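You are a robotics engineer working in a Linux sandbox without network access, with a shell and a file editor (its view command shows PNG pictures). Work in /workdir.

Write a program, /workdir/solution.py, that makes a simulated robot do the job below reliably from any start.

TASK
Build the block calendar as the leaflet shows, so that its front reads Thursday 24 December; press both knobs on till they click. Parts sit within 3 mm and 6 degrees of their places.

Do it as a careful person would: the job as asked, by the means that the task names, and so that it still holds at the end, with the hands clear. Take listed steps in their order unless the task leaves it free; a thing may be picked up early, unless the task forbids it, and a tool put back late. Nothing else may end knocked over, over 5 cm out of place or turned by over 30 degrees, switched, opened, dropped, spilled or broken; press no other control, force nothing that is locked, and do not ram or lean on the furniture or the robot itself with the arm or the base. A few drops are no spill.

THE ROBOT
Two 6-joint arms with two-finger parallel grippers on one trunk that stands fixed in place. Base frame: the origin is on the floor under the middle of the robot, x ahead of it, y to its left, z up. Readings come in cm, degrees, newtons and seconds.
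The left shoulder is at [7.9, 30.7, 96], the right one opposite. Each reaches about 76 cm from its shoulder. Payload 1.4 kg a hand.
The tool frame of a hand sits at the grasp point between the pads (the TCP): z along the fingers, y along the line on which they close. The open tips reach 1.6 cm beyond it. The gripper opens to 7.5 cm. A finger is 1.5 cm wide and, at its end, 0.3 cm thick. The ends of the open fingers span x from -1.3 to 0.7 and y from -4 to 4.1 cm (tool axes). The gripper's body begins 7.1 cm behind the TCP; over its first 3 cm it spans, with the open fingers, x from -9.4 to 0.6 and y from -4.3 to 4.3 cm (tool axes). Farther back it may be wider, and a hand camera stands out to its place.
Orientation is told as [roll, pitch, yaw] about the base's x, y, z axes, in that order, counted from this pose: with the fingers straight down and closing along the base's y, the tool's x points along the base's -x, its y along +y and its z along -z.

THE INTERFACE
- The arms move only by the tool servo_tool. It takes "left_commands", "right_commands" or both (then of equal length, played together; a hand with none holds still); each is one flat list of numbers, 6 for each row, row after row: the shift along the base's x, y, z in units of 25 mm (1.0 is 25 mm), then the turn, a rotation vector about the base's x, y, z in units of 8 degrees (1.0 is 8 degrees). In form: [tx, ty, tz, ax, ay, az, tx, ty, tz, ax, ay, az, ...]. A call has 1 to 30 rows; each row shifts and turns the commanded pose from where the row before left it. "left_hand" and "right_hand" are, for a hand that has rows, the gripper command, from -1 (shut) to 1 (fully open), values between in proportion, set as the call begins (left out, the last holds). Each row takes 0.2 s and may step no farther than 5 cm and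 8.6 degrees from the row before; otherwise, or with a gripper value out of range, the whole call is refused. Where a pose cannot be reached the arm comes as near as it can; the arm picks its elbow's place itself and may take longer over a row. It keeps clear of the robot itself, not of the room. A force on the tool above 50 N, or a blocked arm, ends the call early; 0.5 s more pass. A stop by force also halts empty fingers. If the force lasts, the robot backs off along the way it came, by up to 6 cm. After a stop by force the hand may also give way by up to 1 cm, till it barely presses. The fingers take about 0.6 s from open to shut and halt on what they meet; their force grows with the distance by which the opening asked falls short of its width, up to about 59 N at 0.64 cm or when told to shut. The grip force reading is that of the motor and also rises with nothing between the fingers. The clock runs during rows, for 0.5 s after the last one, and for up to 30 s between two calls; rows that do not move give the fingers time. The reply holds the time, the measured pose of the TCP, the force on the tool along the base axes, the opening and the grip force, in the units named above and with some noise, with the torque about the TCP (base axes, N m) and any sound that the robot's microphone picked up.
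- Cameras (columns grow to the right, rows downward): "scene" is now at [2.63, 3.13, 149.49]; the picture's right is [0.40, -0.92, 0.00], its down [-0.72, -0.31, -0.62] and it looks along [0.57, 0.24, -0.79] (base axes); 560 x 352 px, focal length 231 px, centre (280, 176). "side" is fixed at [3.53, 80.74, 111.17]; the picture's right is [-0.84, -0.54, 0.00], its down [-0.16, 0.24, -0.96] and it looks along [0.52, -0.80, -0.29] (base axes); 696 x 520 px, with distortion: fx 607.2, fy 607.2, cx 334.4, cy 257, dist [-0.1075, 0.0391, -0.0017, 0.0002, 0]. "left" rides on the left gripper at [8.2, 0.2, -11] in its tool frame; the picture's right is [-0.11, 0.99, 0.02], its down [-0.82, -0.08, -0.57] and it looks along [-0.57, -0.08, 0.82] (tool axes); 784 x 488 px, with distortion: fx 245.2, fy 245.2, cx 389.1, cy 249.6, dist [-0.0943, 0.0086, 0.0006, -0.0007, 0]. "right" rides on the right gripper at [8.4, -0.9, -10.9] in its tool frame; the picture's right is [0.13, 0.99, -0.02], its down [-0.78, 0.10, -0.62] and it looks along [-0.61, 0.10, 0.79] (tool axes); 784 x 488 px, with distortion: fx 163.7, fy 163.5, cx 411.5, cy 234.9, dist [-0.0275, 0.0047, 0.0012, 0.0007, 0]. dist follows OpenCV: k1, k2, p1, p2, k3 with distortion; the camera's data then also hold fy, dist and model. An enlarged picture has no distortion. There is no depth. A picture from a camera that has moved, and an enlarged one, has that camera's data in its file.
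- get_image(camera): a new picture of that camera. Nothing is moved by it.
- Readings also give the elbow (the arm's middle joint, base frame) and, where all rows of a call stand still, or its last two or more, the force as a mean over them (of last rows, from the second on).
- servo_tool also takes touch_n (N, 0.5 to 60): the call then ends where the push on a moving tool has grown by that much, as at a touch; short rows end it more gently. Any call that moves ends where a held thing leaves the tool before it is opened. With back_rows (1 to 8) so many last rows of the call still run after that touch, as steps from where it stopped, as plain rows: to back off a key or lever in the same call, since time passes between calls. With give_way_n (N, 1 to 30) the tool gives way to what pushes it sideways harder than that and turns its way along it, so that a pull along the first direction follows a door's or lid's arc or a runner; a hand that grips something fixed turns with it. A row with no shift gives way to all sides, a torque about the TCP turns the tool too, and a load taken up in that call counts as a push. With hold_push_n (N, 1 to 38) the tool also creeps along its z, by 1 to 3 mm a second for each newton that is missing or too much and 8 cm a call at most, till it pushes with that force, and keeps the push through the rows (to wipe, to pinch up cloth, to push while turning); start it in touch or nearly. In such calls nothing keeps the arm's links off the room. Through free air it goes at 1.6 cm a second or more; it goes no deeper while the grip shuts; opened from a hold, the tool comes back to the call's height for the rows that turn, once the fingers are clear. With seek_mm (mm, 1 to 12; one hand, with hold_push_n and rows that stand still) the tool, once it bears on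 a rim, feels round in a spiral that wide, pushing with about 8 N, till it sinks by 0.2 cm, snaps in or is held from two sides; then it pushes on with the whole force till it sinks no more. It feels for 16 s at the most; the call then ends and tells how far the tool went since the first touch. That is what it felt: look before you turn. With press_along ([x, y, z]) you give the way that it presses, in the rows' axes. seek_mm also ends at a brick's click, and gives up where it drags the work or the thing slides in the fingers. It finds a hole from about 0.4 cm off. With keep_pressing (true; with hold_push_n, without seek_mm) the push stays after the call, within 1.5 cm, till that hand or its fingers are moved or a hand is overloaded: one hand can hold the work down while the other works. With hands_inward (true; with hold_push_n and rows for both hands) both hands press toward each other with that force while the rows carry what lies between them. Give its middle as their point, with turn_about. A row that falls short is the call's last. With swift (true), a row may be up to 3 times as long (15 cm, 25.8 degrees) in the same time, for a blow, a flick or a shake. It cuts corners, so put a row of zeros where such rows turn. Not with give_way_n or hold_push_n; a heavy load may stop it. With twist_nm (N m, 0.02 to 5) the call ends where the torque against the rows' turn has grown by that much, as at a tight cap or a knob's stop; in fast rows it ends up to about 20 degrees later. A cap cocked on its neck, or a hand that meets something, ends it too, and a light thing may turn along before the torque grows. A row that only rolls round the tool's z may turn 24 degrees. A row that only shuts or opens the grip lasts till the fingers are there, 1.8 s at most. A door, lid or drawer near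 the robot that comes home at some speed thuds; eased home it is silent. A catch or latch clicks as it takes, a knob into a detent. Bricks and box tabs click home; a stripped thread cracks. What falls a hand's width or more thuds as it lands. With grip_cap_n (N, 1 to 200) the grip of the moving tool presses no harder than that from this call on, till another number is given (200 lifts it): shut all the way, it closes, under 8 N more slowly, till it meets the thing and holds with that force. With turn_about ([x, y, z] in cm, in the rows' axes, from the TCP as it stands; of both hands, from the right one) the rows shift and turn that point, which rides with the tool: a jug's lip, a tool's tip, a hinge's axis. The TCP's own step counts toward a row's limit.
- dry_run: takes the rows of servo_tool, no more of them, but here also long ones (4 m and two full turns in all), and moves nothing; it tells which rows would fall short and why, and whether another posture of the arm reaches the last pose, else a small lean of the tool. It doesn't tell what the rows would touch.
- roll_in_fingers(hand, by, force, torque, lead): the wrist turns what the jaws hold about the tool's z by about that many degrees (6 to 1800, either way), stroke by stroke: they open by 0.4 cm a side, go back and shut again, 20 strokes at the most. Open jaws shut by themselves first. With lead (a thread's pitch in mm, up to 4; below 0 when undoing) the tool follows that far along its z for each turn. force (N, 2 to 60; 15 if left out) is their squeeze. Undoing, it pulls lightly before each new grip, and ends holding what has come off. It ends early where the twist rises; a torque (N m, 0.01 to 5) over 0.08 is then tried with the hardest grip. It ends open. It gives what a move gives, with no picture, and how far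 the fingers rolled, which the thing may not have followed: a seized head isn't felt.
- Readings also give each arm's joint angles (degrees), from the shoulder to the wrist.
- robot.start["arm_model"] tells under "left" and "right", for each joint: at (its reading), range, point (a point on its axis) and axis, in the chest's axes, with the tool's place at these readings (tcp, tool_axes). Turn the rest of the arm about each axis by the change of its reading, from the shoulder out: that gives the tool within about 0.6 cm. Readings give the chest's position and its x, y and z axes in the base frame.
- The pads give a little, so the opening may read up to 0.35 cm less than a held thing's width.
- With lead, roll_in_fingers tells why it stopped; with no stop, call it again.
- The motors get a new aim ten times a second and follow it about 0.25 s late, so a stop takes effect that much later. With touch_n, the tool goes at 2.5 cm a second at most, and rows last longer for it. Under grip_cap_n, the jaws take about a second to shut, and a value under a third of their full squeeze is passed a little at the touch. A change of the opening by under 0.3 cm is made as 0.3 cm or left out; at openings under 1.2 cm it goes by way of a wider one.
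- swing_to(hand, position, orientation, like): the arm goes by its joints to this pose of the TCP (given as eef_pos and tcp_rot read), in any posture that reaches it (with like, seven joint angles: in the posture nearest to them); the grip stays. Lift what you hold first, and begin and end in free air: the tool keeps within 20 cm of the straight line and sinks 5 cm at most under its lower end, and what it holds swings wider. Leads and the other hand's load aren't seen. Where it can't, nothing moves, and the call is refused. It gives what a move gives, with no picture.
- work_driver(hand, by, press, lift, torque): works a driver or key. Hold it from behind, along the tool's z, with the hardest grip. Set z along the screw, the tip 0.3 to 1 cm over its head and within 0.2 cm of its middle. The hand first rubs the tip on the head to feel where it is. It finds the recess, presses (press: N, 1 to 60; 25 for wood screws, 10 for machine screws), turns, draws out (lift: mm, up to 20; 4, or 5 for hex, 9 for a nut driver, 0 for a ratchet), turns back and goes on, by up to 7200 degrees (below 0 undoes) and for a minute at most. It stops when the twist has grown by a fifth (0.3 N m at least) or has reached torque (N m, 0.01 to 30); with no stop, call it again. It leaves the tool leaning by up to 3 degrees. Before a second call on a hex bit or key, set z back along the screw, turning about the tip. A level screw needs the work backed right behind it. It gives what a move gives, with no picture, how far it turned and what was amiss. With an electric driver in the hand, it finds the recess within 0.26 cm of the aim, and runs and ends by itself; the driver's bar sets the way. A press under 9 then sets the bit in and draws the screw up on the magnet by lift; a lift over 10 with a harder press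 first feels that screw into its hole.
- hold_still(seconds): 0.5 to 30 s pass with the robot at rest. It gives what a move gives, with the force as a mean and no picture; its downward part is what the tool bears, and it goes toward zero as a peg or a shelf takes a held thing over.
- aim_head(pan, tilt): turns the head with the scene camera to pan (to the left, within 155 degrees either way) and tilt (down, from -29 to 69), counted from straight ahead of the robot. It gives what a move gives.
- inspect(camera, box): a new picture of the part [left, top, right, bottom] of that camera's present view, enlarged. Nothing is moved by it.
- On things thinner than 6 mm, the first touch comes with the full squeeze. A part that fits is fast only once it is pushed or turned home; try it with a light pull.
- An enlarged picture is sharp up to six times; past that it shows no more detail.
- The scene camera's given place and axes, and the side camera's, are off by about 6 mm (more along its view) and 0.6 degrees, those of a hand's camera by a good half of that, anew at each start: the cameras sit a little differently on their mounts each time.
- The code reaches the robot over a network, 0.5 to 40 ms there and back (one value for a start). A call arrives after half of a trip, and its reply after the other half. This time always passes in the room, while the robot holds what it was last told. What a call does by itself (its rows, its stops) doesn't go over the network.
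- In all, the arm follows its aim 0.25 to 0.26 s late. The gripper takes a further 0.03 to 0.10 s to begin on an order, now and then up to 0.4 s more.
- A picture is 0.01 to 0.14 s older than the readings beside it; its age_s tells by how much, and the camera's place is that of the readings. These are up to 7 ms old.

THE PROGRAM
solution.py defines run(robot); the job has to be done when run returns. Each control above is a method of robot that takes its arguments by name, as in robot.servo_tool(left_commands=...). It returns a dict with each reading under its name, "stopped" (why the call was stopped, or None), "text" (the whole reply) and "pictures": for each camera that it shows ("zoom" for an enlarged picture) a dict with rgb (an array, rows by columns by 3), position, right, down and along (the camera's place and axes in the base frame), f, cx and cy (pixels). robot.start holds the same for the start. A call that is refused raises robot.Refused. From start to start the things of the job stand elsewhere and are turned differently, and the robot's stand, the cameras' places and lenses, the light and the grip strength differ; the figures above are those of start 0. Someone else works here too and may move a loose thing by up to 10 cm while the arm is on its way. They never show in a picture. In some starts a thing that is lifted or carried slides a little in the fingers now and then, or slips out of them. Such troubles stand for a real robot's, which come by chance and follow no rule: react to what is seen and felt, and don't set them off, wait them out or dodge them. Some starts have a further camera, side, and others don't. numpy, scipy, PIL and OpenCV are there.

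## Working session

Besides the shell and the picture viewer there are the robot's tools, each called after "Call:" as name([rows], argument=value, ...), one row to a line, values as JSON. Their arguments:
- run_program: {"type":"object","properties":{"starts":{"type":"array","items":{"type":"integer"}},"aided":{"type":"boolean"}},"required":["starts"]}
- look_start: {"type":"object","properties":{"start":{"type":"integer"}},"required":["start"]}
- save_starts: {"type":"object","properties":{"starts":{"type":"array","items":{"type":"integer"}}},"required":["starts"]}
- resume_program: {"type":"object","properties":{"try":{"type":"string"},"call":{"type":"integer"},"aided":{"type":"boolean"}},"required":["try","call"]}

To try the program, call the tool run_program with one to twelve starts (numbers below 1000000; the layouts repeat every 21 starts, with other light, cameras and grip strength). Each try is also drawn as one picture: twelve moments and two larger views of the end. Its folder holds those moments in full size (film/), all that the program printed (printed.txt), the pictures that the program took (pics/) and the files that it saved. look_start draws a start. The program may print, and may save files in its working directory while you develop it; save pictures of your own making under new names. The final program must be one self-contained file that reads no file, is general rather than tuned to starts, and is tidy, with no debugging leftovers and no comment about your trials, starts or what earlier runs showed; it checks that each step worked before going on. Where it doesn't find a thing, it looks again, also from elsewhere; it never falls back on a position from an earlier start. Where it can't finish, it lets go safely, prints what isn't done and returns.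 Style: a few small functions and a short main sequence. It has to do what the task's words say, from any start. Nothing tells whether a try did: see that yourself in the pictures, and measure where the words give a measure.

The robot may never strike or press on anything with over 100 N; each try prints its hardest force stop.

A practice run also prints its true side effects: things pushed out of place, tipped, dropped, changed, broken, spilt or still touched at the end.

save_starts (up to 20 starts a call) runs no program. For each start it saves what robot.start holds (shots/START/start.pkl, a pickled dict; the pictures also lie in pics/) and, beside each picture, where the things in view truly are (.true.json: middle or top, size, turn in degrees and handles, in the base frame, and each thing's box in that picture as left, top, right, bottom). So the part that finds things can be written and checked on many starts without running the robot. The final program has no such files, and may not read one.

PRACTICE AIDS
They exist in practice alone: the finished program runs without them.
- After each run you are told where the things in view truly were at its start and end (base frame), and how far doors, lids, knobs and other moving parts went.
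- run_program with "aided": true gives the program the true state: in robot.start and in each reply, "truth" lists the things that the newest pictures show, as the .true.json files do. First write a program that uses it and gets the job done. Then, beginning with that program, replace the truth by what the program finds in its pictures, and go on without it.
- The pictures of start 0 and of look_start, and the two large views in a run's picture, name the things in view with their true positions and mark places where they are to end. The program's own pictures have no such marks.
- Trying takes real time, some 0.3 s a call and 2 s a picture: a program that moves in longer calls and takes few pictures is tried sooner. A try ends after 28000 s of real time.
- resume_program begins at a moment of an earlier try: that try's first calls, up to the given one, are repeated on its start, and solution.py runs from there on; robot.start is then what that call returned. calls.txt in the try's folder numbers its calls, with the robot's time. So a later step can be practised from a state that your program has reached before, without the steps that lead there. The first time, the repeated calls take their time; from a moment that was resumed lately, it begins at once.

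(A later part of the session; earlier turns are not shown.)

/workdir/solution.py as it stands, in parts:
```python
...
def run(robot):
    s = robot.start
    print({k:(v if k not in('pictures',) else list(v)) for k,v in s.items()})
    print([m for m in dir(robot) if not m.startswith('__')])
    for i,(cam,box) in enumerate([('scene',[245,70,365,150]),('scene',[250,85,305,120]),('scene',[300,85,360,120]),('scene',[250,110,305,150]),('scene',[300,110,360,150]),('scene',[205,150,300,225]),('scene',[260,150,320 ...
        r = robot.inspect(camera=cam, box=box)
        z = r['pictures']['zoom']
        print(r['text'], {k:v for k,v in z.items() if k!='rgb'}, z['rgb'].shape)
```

View /workdir/tmp/a.png

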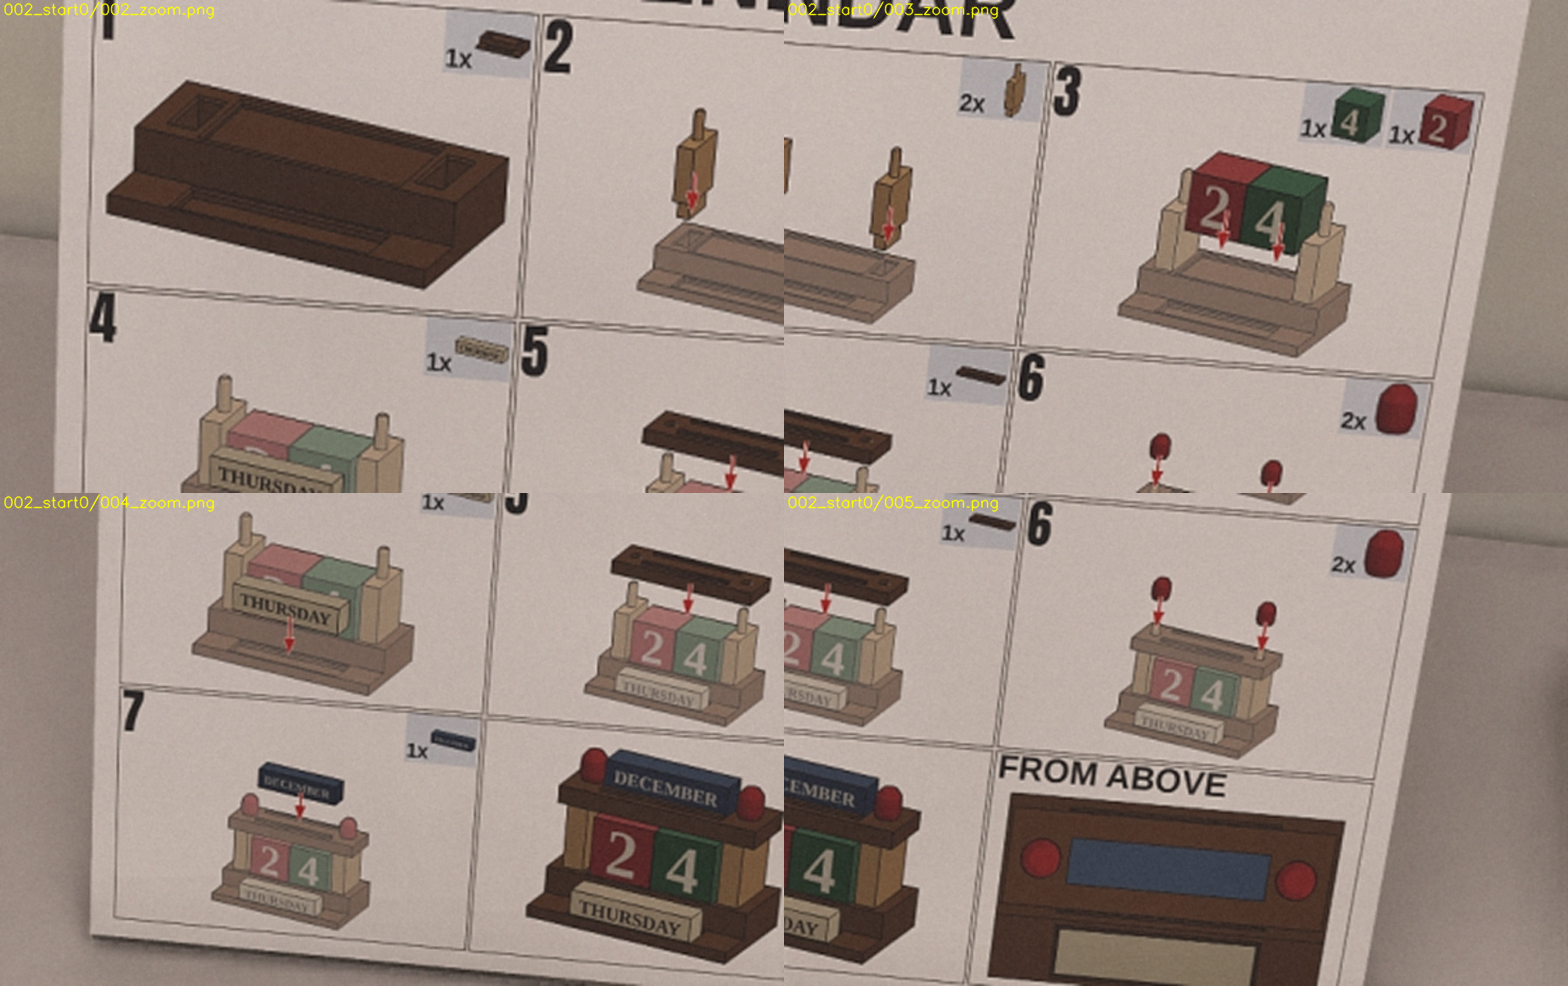

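View /workdir/tmp/b.png

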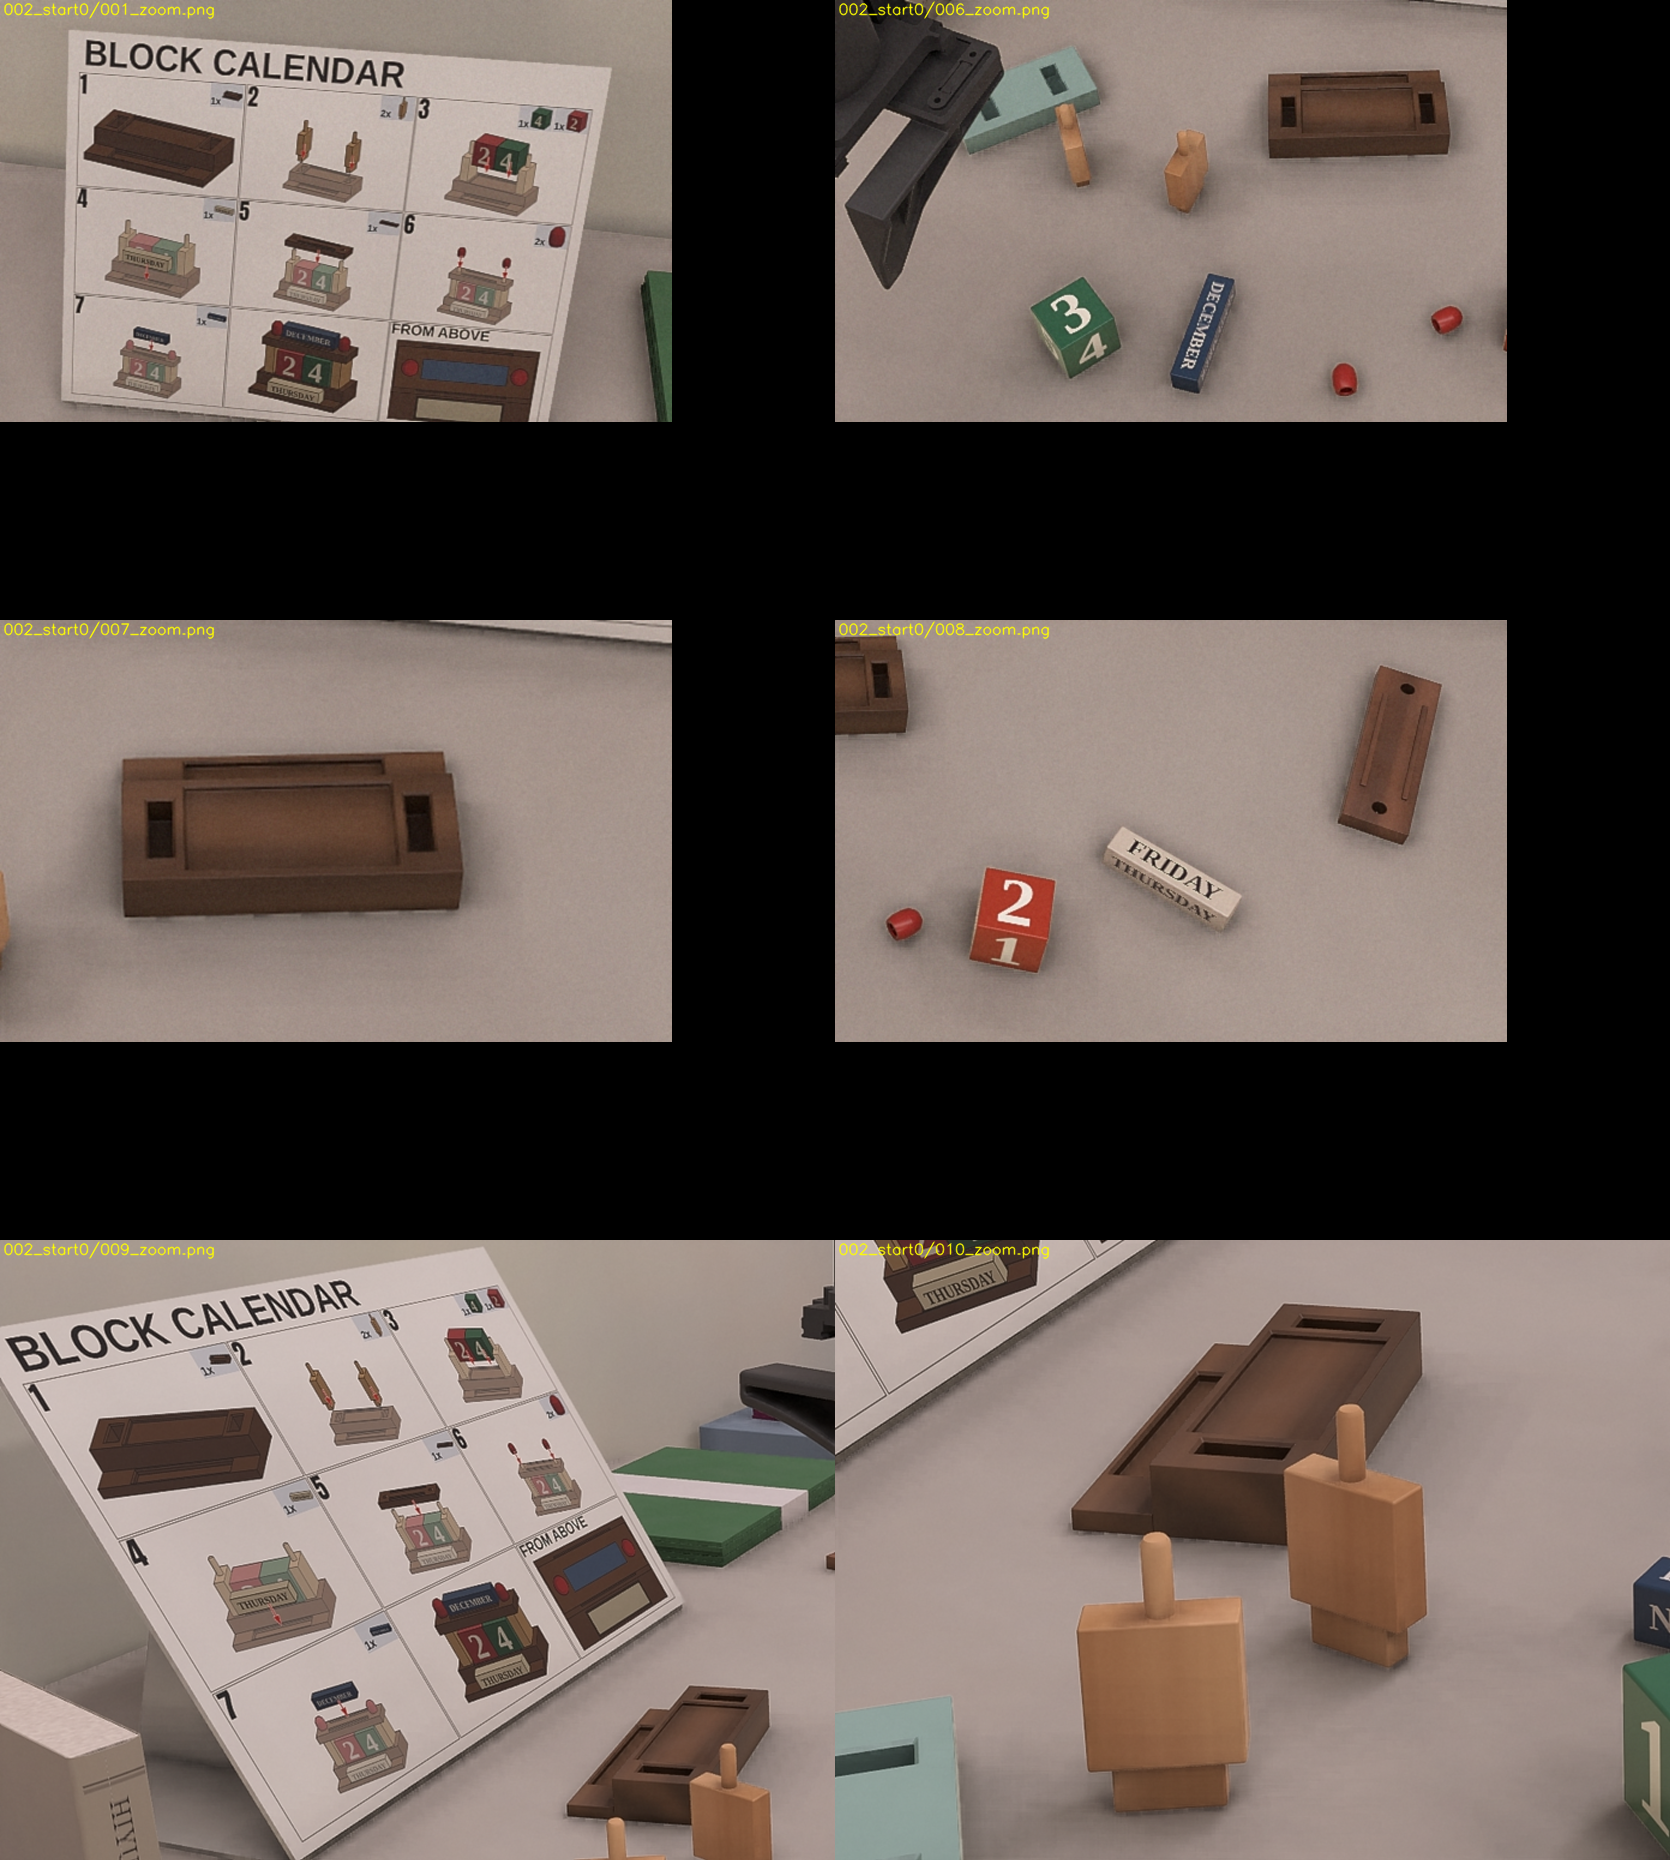

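View /workdir/tmp/c.png

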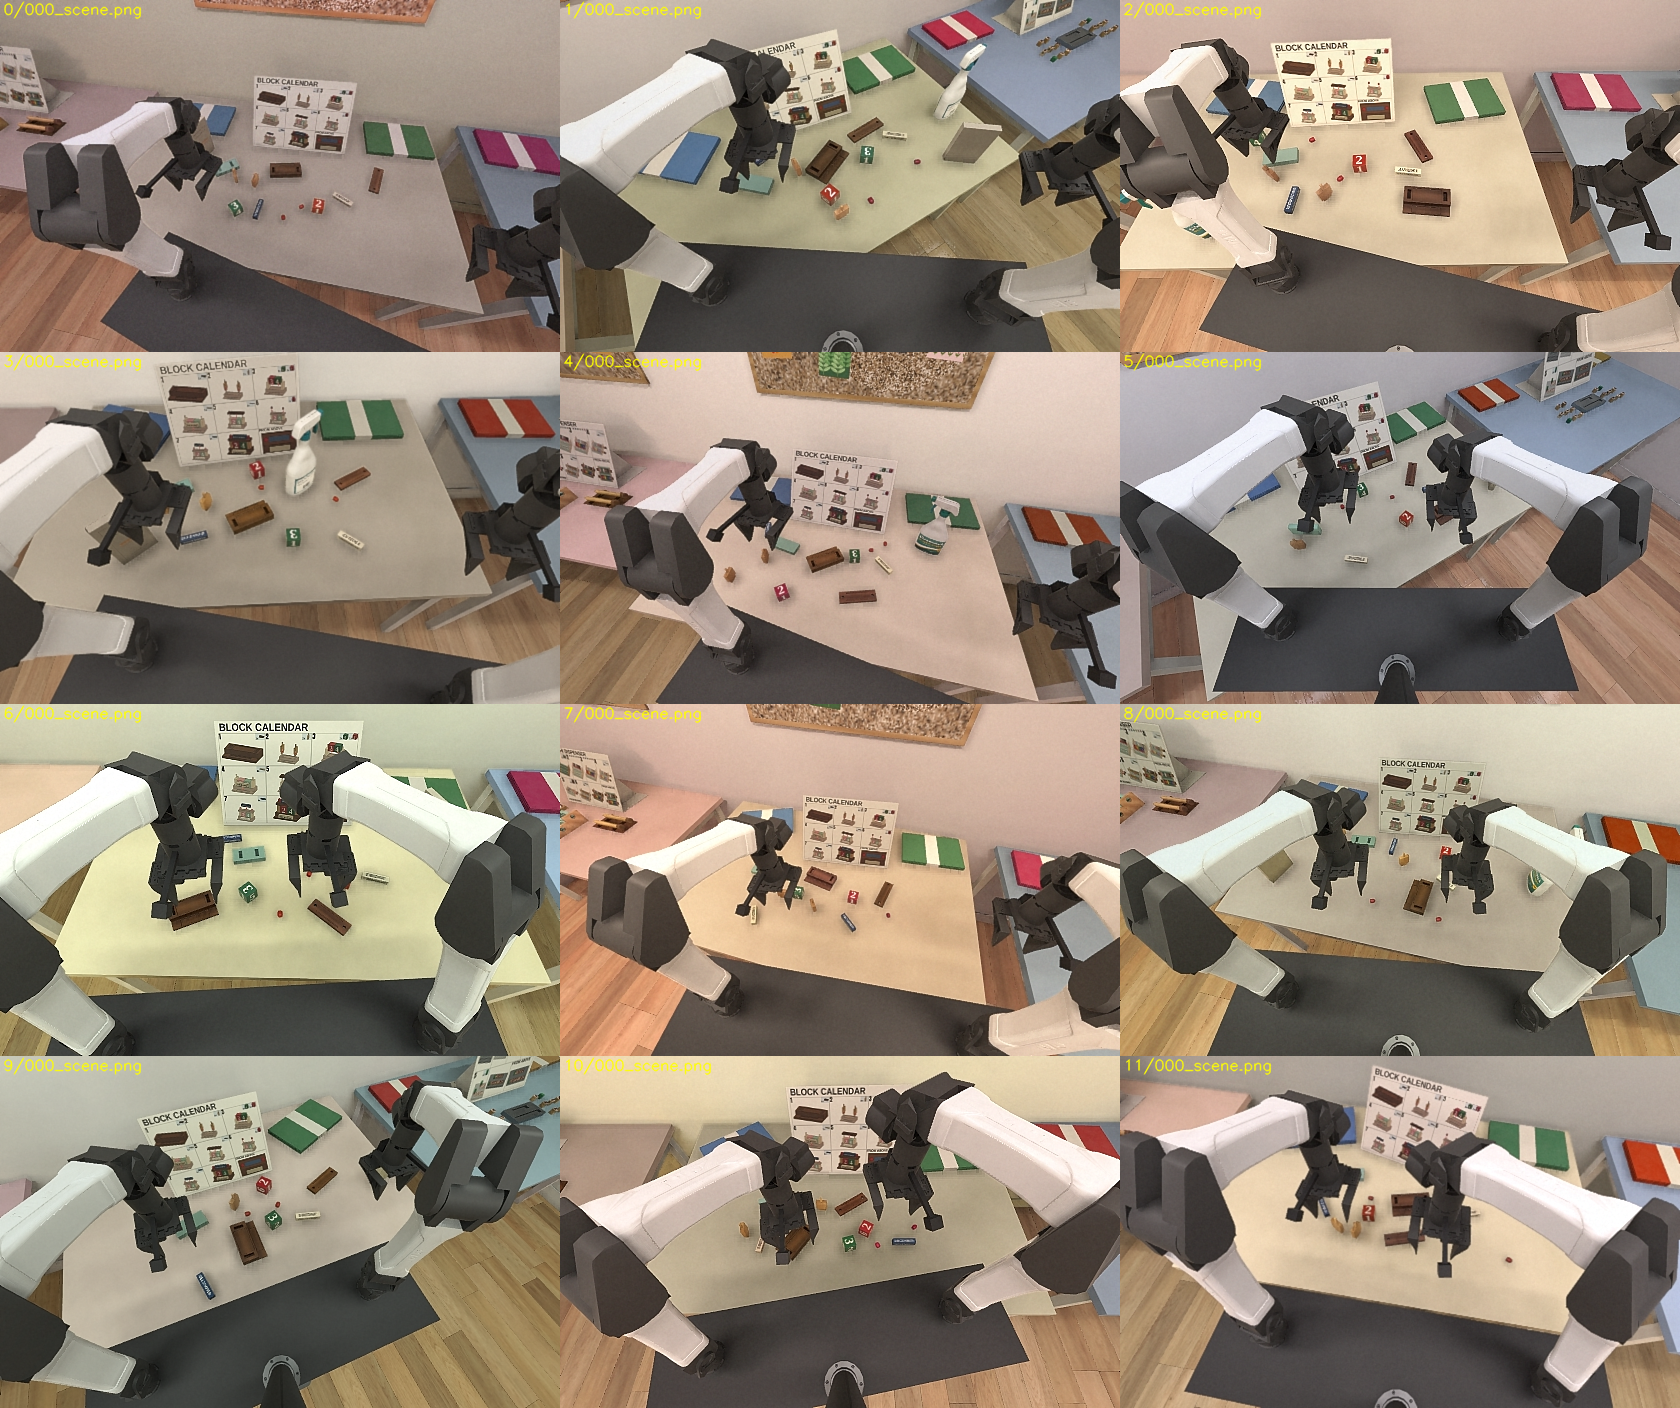

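```bash
cd /workdir; cat > tab.py <<'E'
import json,glob,pickle,numpy as np
for s in range(20):
    d=pickle.load(open(f'shots/{s}/start.pkl','rb'))
    P=d['pictures']
    print('==',s,'L',d['left_eef_pos'],'R',d['right_eef_pos'],'chest',d['chest position'][2],'head',d['head pan, tilt'],{k:(round(v['f']),v['rgb'].shape[:2]) for k,v in P.items()}, P['scene']['position'])
    seen={}
    for f in glob.glob(f'shots/{s}/pics/*.true.json'):
        for t in json.load(open(f))['things']:
            seen[(t['name'],tuple(t.get('centre',t.get('top',[]))))]=t
    print('   '+' | '.join(f"{k[0].replace('number ','').replace('calendar ','')} {t['centre'][0]:.0f},{t['centre'][1]:.0f} y{t['yaw']:.0f} t{t['tilt']}"+(f" {t['size']} z{t['foot_top_z'][0]}" if 'plinth' in k[0] else '') for k,t in sorted(seen.items())))
E
python3 tab.py
```

```text
== 0 L [25.84, 39.18, 95.77] R [31.5, -34.78, 95.43] chest 95.99 head [23.4, 52.0] {'scene': (231, (352, 560)), 'right': (164, (488, 784)), 'left': (245, (488, 784)), 'side': (607, (520, 696))} [  2.63   3.13 149.49]
   plinth 60,24 y115 t0 [13.0, 7.5, 2.4] z73.7 | green cube 35,33 y-30 t0 | month bar 38,26 y-172 t90 | paperback 54,60 y-92 t0 | post holder 51,47 y-39 t0 | red knob 39,16 y24 t90 | red knob 46,12 y-38 t90 | red cube 48,6 y-80 t90 | side post 47,40 y130 t0 | side post 48,32 y-88 t0 | top rail 69,-12 y179 t0 | weekday bar 54,-1 y-104 t0
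== 1 L [27.97, 18.64, 101.24] R [27.93, -43.7, 95.88] chest 95.99 head [3.1, 59.9] {'scene': (246, (352, 560)), 'right': (228, (488, 784)), 'left': (255, (488, 784)), 'side': (620, (520, 696))} [  2.36   0.38 148.46]
   
== 2 L [30.42, 45.57, 96.98] R [31.53, -34.66, 96.69] chest 95.98 head [14.0, 58.1] {'scene': (256, (352, 560)), 'right': (218, (488, 784)), 'left': (245, (488, 784)), 'side': (645, (520, 696))} [  2.38   1.75 148.69]
   
== 3 L [25.31, 29.83, 98.34] R [31.02, -36.41, 95.7] chest 95.99 head [9.5, 59.4] {'scene': (287, (352, 560)), 'right': (260, (488, 784)), 'left': (193, (488, 784)), 'side': (614, (520, 696))} [  2.34   1.16 148.53]
   plinth 50,18 y126 t0 [13.3, 7.7, 2.5] z73.9 | green cube 44,4 y103 t0 | month bar 39,33 y-63 t90 | paperback 33,47 y-127 t0 | post holder 55,44 y-51 t0 | red knob 61,17 y98 t90 | red cube 68,20 y-53 t90 | side post 46,45 y16 t0 | side post 51,32 y74 t0 | top rail 71,-13 y131 t0 | weekday bar 46,-13 y63 t0
== 4 L [30.77, 35.46, 102.22] R [31.67, -34.65, 96.49] chest 96.0 head [19.9, 48.5] {'scene': (220, (352, 560)), 'right': (211, (488, 784)), 'left': (204, (488, 784)), 'side': (581, (520, 696))} [  3.13   2.8  149.98]
   
== 5 L [29.69, 16.04, 102.18] R [30.47, -13.68, 96.43] chest 96.0 head [0.3, 61.5] {'scene': (214, (352, 560)), 'right': (240, (488, 784)), 'left': (248, (488, 784)), 'side': (632, (520, 696))} [2.1800e+00 3.0000e-02 1.4828e+02]
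   plinth 50,-21 y-58 t0 [13.7, 7.9, 2.5] z74.2 | green cube 60,16 y-61 t0 | month bar 62,-14 y-73 t90 | post holder 40,35 y-91 t90 | red knob 52,23 y21 t90 | red knob 57,2 y-66 t90 | red cube 45,-3 y-40 t90 | side post 34,36 y10 t0 | side post 54,28 y38 t0 | top rail 70,-6 y172 t0 | weekday bar 29,15 y83 t0
== 6 L [30.21, 14.11, 100.07] R [31.89, -9.95, 98.01] chest 96.01 head [-3.1, 57.6] {'scene': (289, (352, 560)), 'right': (238, (488, 784)), 'left': (258, (488, 784)), 'side': (658, (520, 696))} [  2.64  -0.4  148.74]
   plinth 41,23 y-70 t0 [13.1, 7.6, 2.4] z73.5 | green cube 45,7 y39 t0 | month bar 67,13 y-85 t90 | post holder 60,7 y-84 t0 | red knob 38,-2 y87 t90 | red knob 52,-12 y-116 t90 | red cube 48,-22 y-114 t90 | side post 61,-12 y-41 t0 | side post 64,23 y161 t0 | top rail 37,-16 y45 t0 | weekday bar 49,-32 y-109 t0
== 7 L [31.21, 24.19, 95.77] R [29.13, -41.16, 95.45] chest 96.0 head [9.8, 53.2] {'scene': (212, (352, 560)), 'right': (207, (488, 784)), 'left': (198, (488, 784)), 'side': (570, (520, 696))} [  3.04   1.31 149.33]
   plinth 58,18 y-106 t0 [13.0, 7.5, 2.4] z73.7 | green cube 48,25 y-1 t0 | month bar 39,3 y-137 t90 | post holder 58,44 y-96 t0 | red knob 45,-12 y3 t90 | red knob 58,28 y-1 t90 | red cube 50,3 y-96 t90 | side post 43,18 y122 t0 | side post 46,31 y-179 t0 | top rail 54,-10 y161 t0 | weekday bar 36,40 y-160 t0
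== 8 L [29.13, 16.8, 99.79] R [30.83, -12.92, 95.39] chest 95.99 head [4.5, 58.3] {'scene': (224, (352, 560)), 'right': (209, (488, 784)), 'left': (218, (488, 784)), 'side': (633, (520, 696))} [  2.54   0.56 148.65]
   plinth 43,-3 y164 t0 [13.4, 7.8, 2.5] z73.1 | green cube 57,34 y-19 t0 | month bar 66,8 y170 t90 | red knob 34,-11 y-88 t90 | red knob 40,14 y-83 t90 | red cube 63,-14 y-101 t90 | side post 58,3 y27 t0 | side post 71,32 y36 t0 | spray bottle 52,-48 y169 t0 | top rail 58,-24 y-79 t0 | weekday bar 49,-14 y50 t0
== 9 L [30.53, 13.57, 97.05] R [26.9, -45.2, 96.76] chest 96.01 head [-20.5, 63.1] {'scene': (224, (352, 560)), 'right': (213, (488, 784)), 'left': (222, (488, 784)), 'side': (626, (520, 696))} [  1.56  -2.3  148.09]
   
== 10 L [26.59, 5.77, 96.27] R [27.52, -18.4, 102.28] chest 96.0 head [-10.6, 62.6] {'scene': (229, (352, 560)), 'right': (183, (488, 784)), 'left': (216, (488, 784)), 'side': (589, (520, 696))} [  1.92  -1.22 148.14]
   plinth 38,9 y136 t0 [13.0, 7.5, 2.4] z74.1 | green cube 33,-9 y-175 t0 | month bar 31,-28 y-100 t90 | post holder 54,15 y-88 t90 | red knob 31,-18 y7 t90 | red knob 36,-33 y-63 t90 | red cube 37,-16 y-39 t90 | side post 44,26 y-88 t0 | side post 49,-2 y165 t0 | top rail 49,-13 y-66 t0 | weekday bar 39,21 y-19 t0
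== 11 L [32.56, 22.25, 96.16] R [27.05, -3.09, 96.19] chest 96.0 head [9.6, 60.2] {'scene': (259, (352, 560)), 'right': (232, (488, 784)), 'left': (237, (488, 784)), 'side': (624, (520, 696))} [  2.24   1.16 148.43]
   
== 12 L [27.67, 44.3, 96.29] R [24.16, -47.72, 102.93] chest 96.01 head [1.3, 45.3] {'scene': (258, (352, 560)), 'right': (258, (488, 784)), 'left': (227, (488, 784)), 'side': (645, (520, 696))} [  3.91   0.19 150.44]
   plinth 51,-3 y133 t0 [13.8, 8.0, 2.6] z74.4 | green cube 43,-22 y-1 t0 | month bar 55,24 y-97 t90 | paperback 47,45 y166 t0 | red knob 47,-38 y5 t90 | red knob 66,-3 y-29 t90 | red cube 53,9 y-84 t90 | side post 43,15 y129 t0 | side post 67,24 y-92 t0 | spray bottle 67,44 y76 t0 | top rail 61,-34 y34 t0 | weekday bar 50,-27 y102 t0
== 13 L [31.27, 24.43, 95.38] R [35.71, -47.97, 95.42] chest 96.0 head [-5.8, 58.9] {'scene': (218, (352, 560)), 'right': (219, (488, 784)), 'left': (229, (488, 784)), 'side': (658, (520, 696))} [  2.46  -0.72 148.58]
   
== 14 L [30.68, 12.91, 96.96] R [30.6, -13.61, 96.96] chest 96.01 head [6.3, 59.4] {'scene': (238, (352, 560)), 'right': (246, (488, 784)), 'left': (204, (488, 784)), 'side': (602, (520, 696))} [  2.39   0.77 148.52]
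   plinth 50,16 y-116 t0 [13.8, 8.0, 2.6] z74.8 | green cube 47,4 y-5 t0 | month bar 43,-6 y-105 t90 | post holder 54,35 y-135 t90 | red knob 31,-9 y-50 t90 | red knob 37,-24 y-156 t90 | red cube 48,44 y-79 t90 | side post 43,35 y109 t0 | side post 59,0 y-111 t0 | top rail 57,-12 y-35 t0 | weekday bar 36,19 y-130 t0
== 15 L [36.68, 28.67, 95.64] R [30.48, -38.18, 95.34] chest 96.0 head [4.9, 59.7] {'scene': (229, (352, 560)), 'right': (231, (488, 784)), 'left': (206, (488, 784)), 'side': (626, (520, 696))} [  2.37   0.59 148.48]
   plinth 50,11 y-159 t0 [14.2, 8.2, 2.6] z73.4 | green cube 24,23 y64 t0 | leaflet 74,17 y-71 t0 | month bar 32,28 y68 t90 | paperback 52,-39 y-134 t0 | post holder 49,42 y-121 t0 | red knob 40,23 y8 t90 | red knob 51,-19 y-19 t90 | red cube 35,3 y-37 t90 | side post 39,39 y-50 t0 | side post 41,52 y13 t0 | top rail 60,-3 y-41 t0 | weekday bar 36,-7 y-93 t0
== 16 L [25.61, 10.12, 101.91] R [34.31, -19.59, 96.13] chest 96.01 head [-12.1, 55.0] {'scene': (278, (352, 560)), 'right': (220, (488, 784)), 'left': (214, (488, 784)), 'side': (614, (520, 696))} [  2.77  -1.58 149.08]
   plinth 45,-8 y-109 t0 [14.4, 8.3, 2.7] z73.9 | green cube 49,-24 y-11 t0 | month bar 49,16 y47 t90 | post holder 60,6 y-65 t0 | red knob 59,-35 y25 t90 | red knob 67,1 y-131 t90 | red cube 50,5 y-107 t90 | side post 62,21 y62 t0 | side post 69,-13 y-128 t0 | top rail 60,-23 y-99 t0 | weekday bar 49,-41 y-64 t0
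== 17 L [36.62, 28.1, 95.69] R [29.41, -40.68, 95.55] chest 96.01 head [6.1, 60.2] {'scene': (270, (352, 560)), 'right': (234, (488, 784)), 'left': (206, (488, 784)), 'side': (581, (520, 696))} [  2.29   0.74 148.42]
   plinth 38,7 y-146 t0 [14.2, 8.2, 2.6] z73.5 | green cube 63,-3 y-118 t0 | month bar 51,46 y-168 t90 | paperback 47,-42 y99 t0 | post holder 63,26 y-106 t0 | red knob 52,3 y55 t90 | red knob 60,3 y83 t90 | red cube 28,24 y-39 t90 | side post 41,26 y126 t0 | side post 48,14 y-152 t0 | spray bottle 32,54 y164 t0 | top rail 62,-22 y133 t0 | weekday bar 38,-21 y-105 t0
== 18 L [28.87, 26.39, 98.53] R [26.98, -3.24, 95.92] chest 95.98 head [12.4, 58.4] {'scene': (268, (352, 560)), 'right': (231, (488, 784)), 'left': (226, (488, 784)), 'side': (639, (520, 696))} [  2.38   1.53 148.64]
   plinth 47,8 y-106 t0 [13.6, 7.8, 2.5] z73.7 | green cube 50,-8 y-157 t0 | month bar 44,29 y94 t90 | post holder 56,30 y-114 t0 | red knob 34,8 y-73 t90 | red knob 50,23 y148 t90 | red cube 51,44 y-122 t90 | side post 36,28 y-19 t0 | side post 45,22 y-97 t0 | top rail 58,-19 y99 t0 | weekday bar 43,-19 y109 t0
== 19 L [31.97, 9.26, 95.66] R [31.4, -11.21, 95.66] chest 96.0 head [8.9, 59.3] {'scene': (225, (352, 560)), 'right': (217, (488, 784)), 'left': (229, (488, 784)), 'side': (633, (520, 696))} [  2.36   1.1  148.54]
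   plinth 62,3 y-167 t0 [13.1, 7.6, 2.4] z73.4 | green cube 48,2 y39 t0 | month bar 62,-32 y-72 t90 | post holder 59,26 y-47 t0 | red knob 35,-19 y-155 t90 | red knob 43,-14 y-91 t90 | red cube 52,-14 y-84 t90 | side post 43,35 y84 t0 | side post 54,18 y-28 t0 | spray bottle 42,-38 y178 t0 | top rail 68,-11 y-72 t0 | weekday bar 41,-1 y-90 t0
```

View /workdir/tmp/d.png

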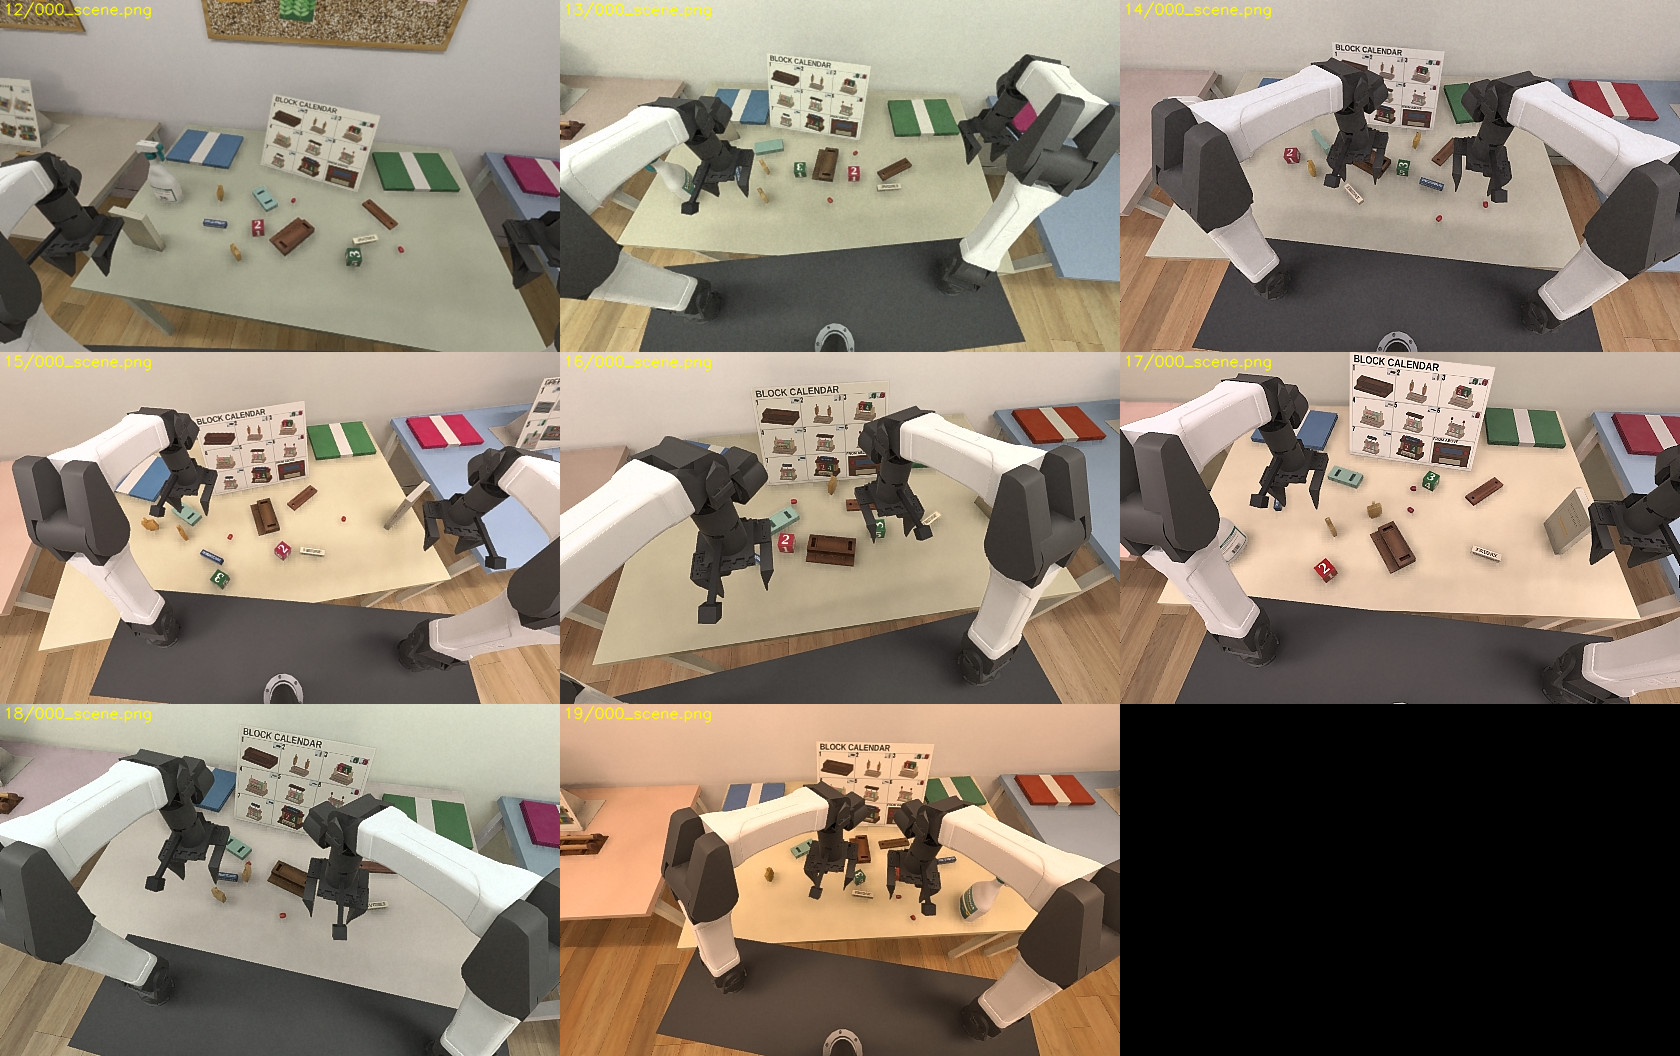

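```bash
cd /workdir; python3 - <<'E'
import json,glob
for s in range(20):
    seen={}
    for f in glob.glob(f'shots/{s}/pics/*.true.json'):
        for t in json.load(open(f))['things']:
            seen[t['name']]=t['size']
    if seen: print(s,[(k[:5],v) for k,v in sorted(seen.items()) if k[:5] not in('green','month')])
E
cat > solution.py <<'E'
import numpy as np, pickle, time
def run(robot):
    def show(tag,r):
        print(tag, r['time_s'], r['left_eef_pos'], r['left_tcp_rot'], r['left_joint angles'], r['left_ft_force'], r['stopped'])
    t=time.time()
    r=robot.servo_tool(left_commands=[0.5,-0.8,-0.2,0,0,0]*10)
    print(r['text'], list(r['pictures']), time.time()-t)
    for i in range(2):
        show('still',robot.servo_tool(left_commands=[0]*6))
    show('hold',robot.hold_still(seconds=3))
    for ax in range(3):
        for sg in (1,-1):
            for i in range(8):
                row=[0]*6; row[ax]=sg*0.04*1.5
                show(f'{ax}{sg:+d}',robot.servo_tool(left_commands=row))
    print(time.time()-t)
    r=robot.dry_run(left_commands=[12,0,0,0,0,0]); print(r)
    t=time.time()
    robot.get_image(camera='side'); print(time.time()-t)
    robot.get_image(camera='left'); print(time.time()-t)
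    robot.inspect(camera='left',box=[240,200,620,440]); print(time.time()-t)
    r=robot.servo_tool(left_commands=[0]*6,left_hand=-1); print(r['text'])
    robot.inspect(camera='left',box=[240,200,620,440])
    robot.inspect(camera='left',box=[340,200,470,280])
    robot.get_image(camera='side')
    import os; print(os.cpu_count(), os.getcwd())
E
```

```text
0 [('calen', [13.0, 7.5, 2.4]), ('paper', [2.2, 11.2, 17.8]), ('post ', [10.2, 4.8, 1.9]), ('red k', [1.6, 1.6, 1.9]), ('red n', [3.9, 3.9, 3.9]), ('side ', [1.3, 3.9, 7.3]), ('top r', [12.6, 3.9, 1.3]), ('weekd', [7.8, 1.9, 1.9])]
3 [('calen', [13.3, 7.7, 2.5]), ('paper', [2.2, 11.2, 17.8]), ('post ', [10.5, 4.9, 1.9]), ('red k', [1.6, 1.6, 2.0]), ('red n', [4.0, 4.0, 4.0]), ('side ', [1.3, 4.0, 7.5]), ('top r', [12.9, 4.0, 1.4]), ('weekd', [8.0, 1.9, 1.9])]
5 [('calen', [13.7, 7.9, 2.5]), ('post ', [10.8, 5.1, 2.0]), ('red k', [1.7, 1.7, 2.0]), ('red n', [4.1, 4.1, 4.1]), ('side ', [1.4, 4.1, 7.7]), ('top r', [13.3, 4.1, 1.4]), ('weekd', [8.2, 2.0, 2.0])]
6 [('calen', [13.1, 7.6, 2.4]), ('post ', [10.3, 4.9, 1.9]), ('red k', [1.6, 1.6, 1.9]), ('red n', [3.9, 3.9, 3.9]), ('side ', [1.3, 3.9, 7.4]), ('top r', [12.7, 3.9, 1.4]), ('weekd', [7.9, 1.9, 1.9])]
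7 [('calen', [13.0, 7.5, 2.4]), ('post ', [10.2, 4.8, 1.9]), ('red k', [1.6, 1.6, 1.9]), ('red n', [3.9, 3.9, 3.9]), ('side ', [1.3, 3.9, 7.3]), ('top r', [12.6, 3.9, 1.3]), ('weekd', [7.8, 1.9, 1.9])]
8 [('calen', [13.4, 7.8, 2.5]), ('red k', [1.6, 1.6, 2.0]), ('red n', [4.0, 4.0, 4.0]), ('side ', [1.3, 4.0, 7.6]), ('spray', [11.1, 5.8, 27.0]), ('top r', [13.1, 4.0, 1.4]), ('weekd', [8.1, 1.9, 1.9])]
10 [('calen', [13.0, 7.5, 2.4]), ('post ', [10.2, 4.8, 1.9]), ('red k', [1.6, 1.6, 1.9]), ('red n', [3.9, 3.9, 3.9]), ('side ', [1.3, 3.9, 7.3]), ('top r', [12.6, 3.9, 1.3]), ('weekd', [7.8, 1.9, 1.9])]
12 [('calen', [13.8, 8.0, 2.6]), ('paper', [2.2, 11.2, 17.8]), ('red k', [1.7, 1.7, 2.0]), ('red n', [4.1, 4.1, 4.1]), ('side ', [1.4, 4.1, 7.8]), ('spray', [11.1, 5.8, 27.0]), ('top r', [13.4, 4.1, 1.4]), ('weekd', [8.3, 2.0, 2.0])]
14 [('calen', [13.8, 8.0, 2.6]), ('post ', [10.8, 5.1, 2.0]), ('red k', [1.7, 1.7, 2.0]), ('red n', [4.1, 4.1, 4.1]), ('side ', [1.4, 4.1, 7.8]), ('top r', [13.4, 4.1, 1.4]), ('weekd', [8.3, 2.0, 2.0])]
15 [('calen', [14.2, 8.2, 2.6]), ('leafl', [40.8, 18.7, 25.8]), ('paper', [2.2, 11.2, 17.8]), ('post ', [11.1, 5.3, 2.0]), ('red k', [1.7, 1.7, 2.1]), ('red n', [4.3, 4.3, 4.3]), ('side ', [1.4, 4.3, 8.0]), ('top r', [13.8, 4.3, 1.5]), ('weekd', [8.5, 2.0, 2.0])]
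16 [('calen', [14.4, 8.3, 2.7]), ('post ', [11.3, 5.4, 2.1]), ('red k', [1.8, 1.8, 2.1]), ('red n', [4.3, 4.3, 4.3]), ('side ', [1.4, 4.3, 8.1]), ('top r', [14.0, 4.3, 1.5]), ('weekd', [8.7, 2.1, 2.1])]
17 [('calen', [14.2, 8.2, 2.6]), ('paper', [2.2, 11.2, 17.8]), ('post ', [11.2, 5.3, 2.0]), ('red k', [1.7, 1.7, 2.1]), ('red n', [4.3, 4.3, 4.3]), ('side ', [1.4, 4.3, 8.0]), ('spray', [11.1, 5.8, 27.0]), ('top r', [13.8, 4.3, 1.5]), ('weekd', [8.5, 2.0, 2.0])]
18 [('calen', [13.6, 7.8, 2.5]), ('post ', [10.7, 5.0, 1.9]), ('red k', [1.6, 1.6, 2.0]), ('red n', [4.1, 4.1, 4.1]), ('side ', [1.4, 4.1, 7.7]), ('top r', [13.2, 4.1, 1.4]), ('weekd', [8.1, 1.9, 1.9])]
19 [('calen', [13.1, 7.6, 2.4]), ('post ', [10.3, 4.9, 1.9]), ('red k', [1.6, 1.6, 1.9]), ('red n', [3.9, 3.9, 3.9]), ('side ', [1.3, 3.9, 7.4]), ('spray', [11.1, 5.8, 27.0]), ('top r', [12.7, 3.9, 1.4]), ('weekd', [7.8, 1.9, 1.9])]
```

Call:
run_program(starts=[0])

```text
start 0: the program ran to its end; ended at 43 s after 60 calls; force stops 0; side effects: none; picture: runs/003_start0/film.png
truly, at the start (base frame, cm): calendar plinth middle [59.7, 24.1, 74.9], turned 115.0 degrees; red number cube middle [47.6, 6.3, 75.7], turned -80.0 degrees; green number cube middle [35.1, 33.4, 75.7], turned -30.0 degrees; weekday bar middle [54.5, -1.2, 74.7], turned -104.0 degrees; month bar middle [38.5, 26.1, 74.7], turned -172.0 degrees; side post middle [47.2, 40.4, 77.4], turned 130.0 degrees; side post middle [48.3, 32.1, 77.4], turned -88.0 degrees; top rail middle [69.1, -11.6, 74.4], turned 179.0 degrees; red knob middle [39.1, 16.5, 74.5], turned 24.0 degrees; red knob middle [45.8, 11.9, 74.5], turned -38.0 degrees; post holder middle [50.8, 47.1, 74.7], turned -39.0 degrees; paperback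 middle [53.5, 59.5, 82.6], turned -92.0 degrees
truly, at the end (base frame, cm): calendar plinth middle [59.7, 24.1, 74.9], turned 115.0 degrees; red number cube middle [47.6, 6.3, 75.7], turned -80.0 degrees; green number cube middle [35.1, 33.4, 75.7], turned -30.0 degrees; weekday bar middle [54.5, -1.2, 74.7], turned -104.0 degrees; month bar middle [38.5, 26.1, 74.7], turned -172.0 degrees; side post middle [47.2, 40.4, 77.4], turned 130.0 degrees; side post middle [48.3, 32.1, 77.4], turned -88.0 degrees; top rail middle [69.1, -11.6, 74.4], turned 179.0 degrees; red knob middle [39.1, 16.5, 74.5], turned 24.0 degrees; red knob middle [45.8, 11.9, 74.5], turned -38.0 degrees; post holder middle [50.8, 47.1, 74.7], turned -39.0 degrees; leaflet middle [81.5, 25.8, 86.7], turned -74.0 degrees; paperback middle [53.5, 59.5, 82.6], turned -92.0 degrees
6.5, 26.5, 0.0, 87.7, 66.7, 89.9, 16.5] [-3.6, 0.9, -2.6] None
2+1 35.2 [38.25, 19.14, 91.19] [0.2, 0.9, 0.0] [16.5, 26.5, 0.0, 87.4, 66.9, 89.9, 16.5] [-2.6, 2.3, -1.9] None
2+1 35.9 [38.23, 19.14, 91.36] [0.2, 1.0, 0.0] [16.5, 26.5, 0.0, 87.2, 67.4, 89.9, 16.5] [-0.8, 0.2, -1.8] None
2-1 36.6 [38.26, 19.13, 91.35] [0.2, 0.9, 0.0] [16.5, 26.5, 0.0, 87.2, 67.3, 89.9, 16.5] [-0.5, -0.3, -0.8] None
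2-1 37.3 [38.27, 19.11, 91.35] [0.2, 0.8, 0.0] [16.5, 26.5, 0.0, 87.2, 67.2, 89.9, 16.5] [0.1, 0.5, -0.9] None
2-1 38.0 [38.29, 19.11, 91.33] [0.2, 0.8, 0.0] [16.5, 26.5, 0.0, 87.2, 67.2, 89.9, 16.5] [1.6, -0.6, -0.2] None
2-1 38.8 [38.3, 19.12, 91.31] [0.2, 0.8, 0.0] [16.5, 26.5, 0.0, 87.2, 67.1, 89.9, 16.5] [2.6, 0.1, 1.1] None
2-1 39.5 [38.32, 19.1, 91.29] [0.1, 0.7, 0.0] [16.5, 26.5, 0.0, 87.3, 67.0, 89.9, 16.5] [3.4, -0.4, 0.0] None
2-1 40.2 [38.39, 19.06, 91.16] [0.1, 0.5, 0.0] [16.5, 26.5, 0.0, 87.5, 66.6, 89.9, 16.5] [1.8, -0.5, 0.5] None
2-1 40.9 [38.28, 19.09, 91.0] [0.1, 0.6, 0.0] [16.5, 26.5, 0.0, 87.9, 66.3, 89.9, 16.5] [1.8, 0.7, 0.6] None
2-1 41.6 [38.35, 19.08, 90.93] [0.1, 0.5, 0.0] [16.5, 26.5, 0.0, 88.0, 66.0, 89.9, 16.5] [1.2, -1.1, 0.0] None
17.262957096099854
{'stopped': None, 'text': 'left hand would fall short: row 1 (row 1: joint 4 at its end (1 is at the shoulder); short by 18.9 cm and 0.0 degrees; no clear posture reaches the last pose from here)', 'left hand would fall short': 'row 1 (row 1: joint 4 at its end (1 is at the shoulder); short by 18.9 cm and 0.0 degrees; no clear posture reaches the last pose from here)', 'pictures': {}}
0.5594391822814941
1.1549630165100098
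1.6852362155914307
time_s: 42.8
left_eef_pos: [38.37, 19.14, 90.84]
left_tcp_rot: [0.3, 0.4, 0.0]
left_ft_force: [1.6, -0.5, 0.1]
left_mean force: [2.07, -0.15, 0.79]
left_moment: [-0.07, 0.04, -0.03]
left_grip_width: 0.0
left_grasp_force: 42.6
left_joint angles: [16.5, 26.5, 0.0, 88.2, 65.7, 90.2, 16.5]
left_elbow: [19.19, 26.11, 119.6]
right_eef_pos: [31.5, -34.77, 95.43]
right_tcp_rot: [-0.8, 0.9, -0.3]
right_ft_force: [-0.5, 0.0, -1.0]
right_mean force: [-0.01, -0.06, 0.06]
right_moment: [-0.04, -0.01, 0.01]
right_grip_width: 7.51
right_grasp_force: 0.1
right_joint angles: [-8.6, 7.7, 0.0, 102.4, 70.7, 90.9, -8.3]
right_elbow: [11.51, -30.8, 122.2]
left joints allow a turn about the tool's z of: [140.0, -100.0]
chest position: [-0.01, 0.01, 95.99]
chest axes: [[1.0, 0.0, 0.0], [0.0, 1.0, 0.0], [0.0, 0.0, 1.0]]
head pan, tilt: [23.4, 52.0]
2 /workdir/runs/003_start0
```

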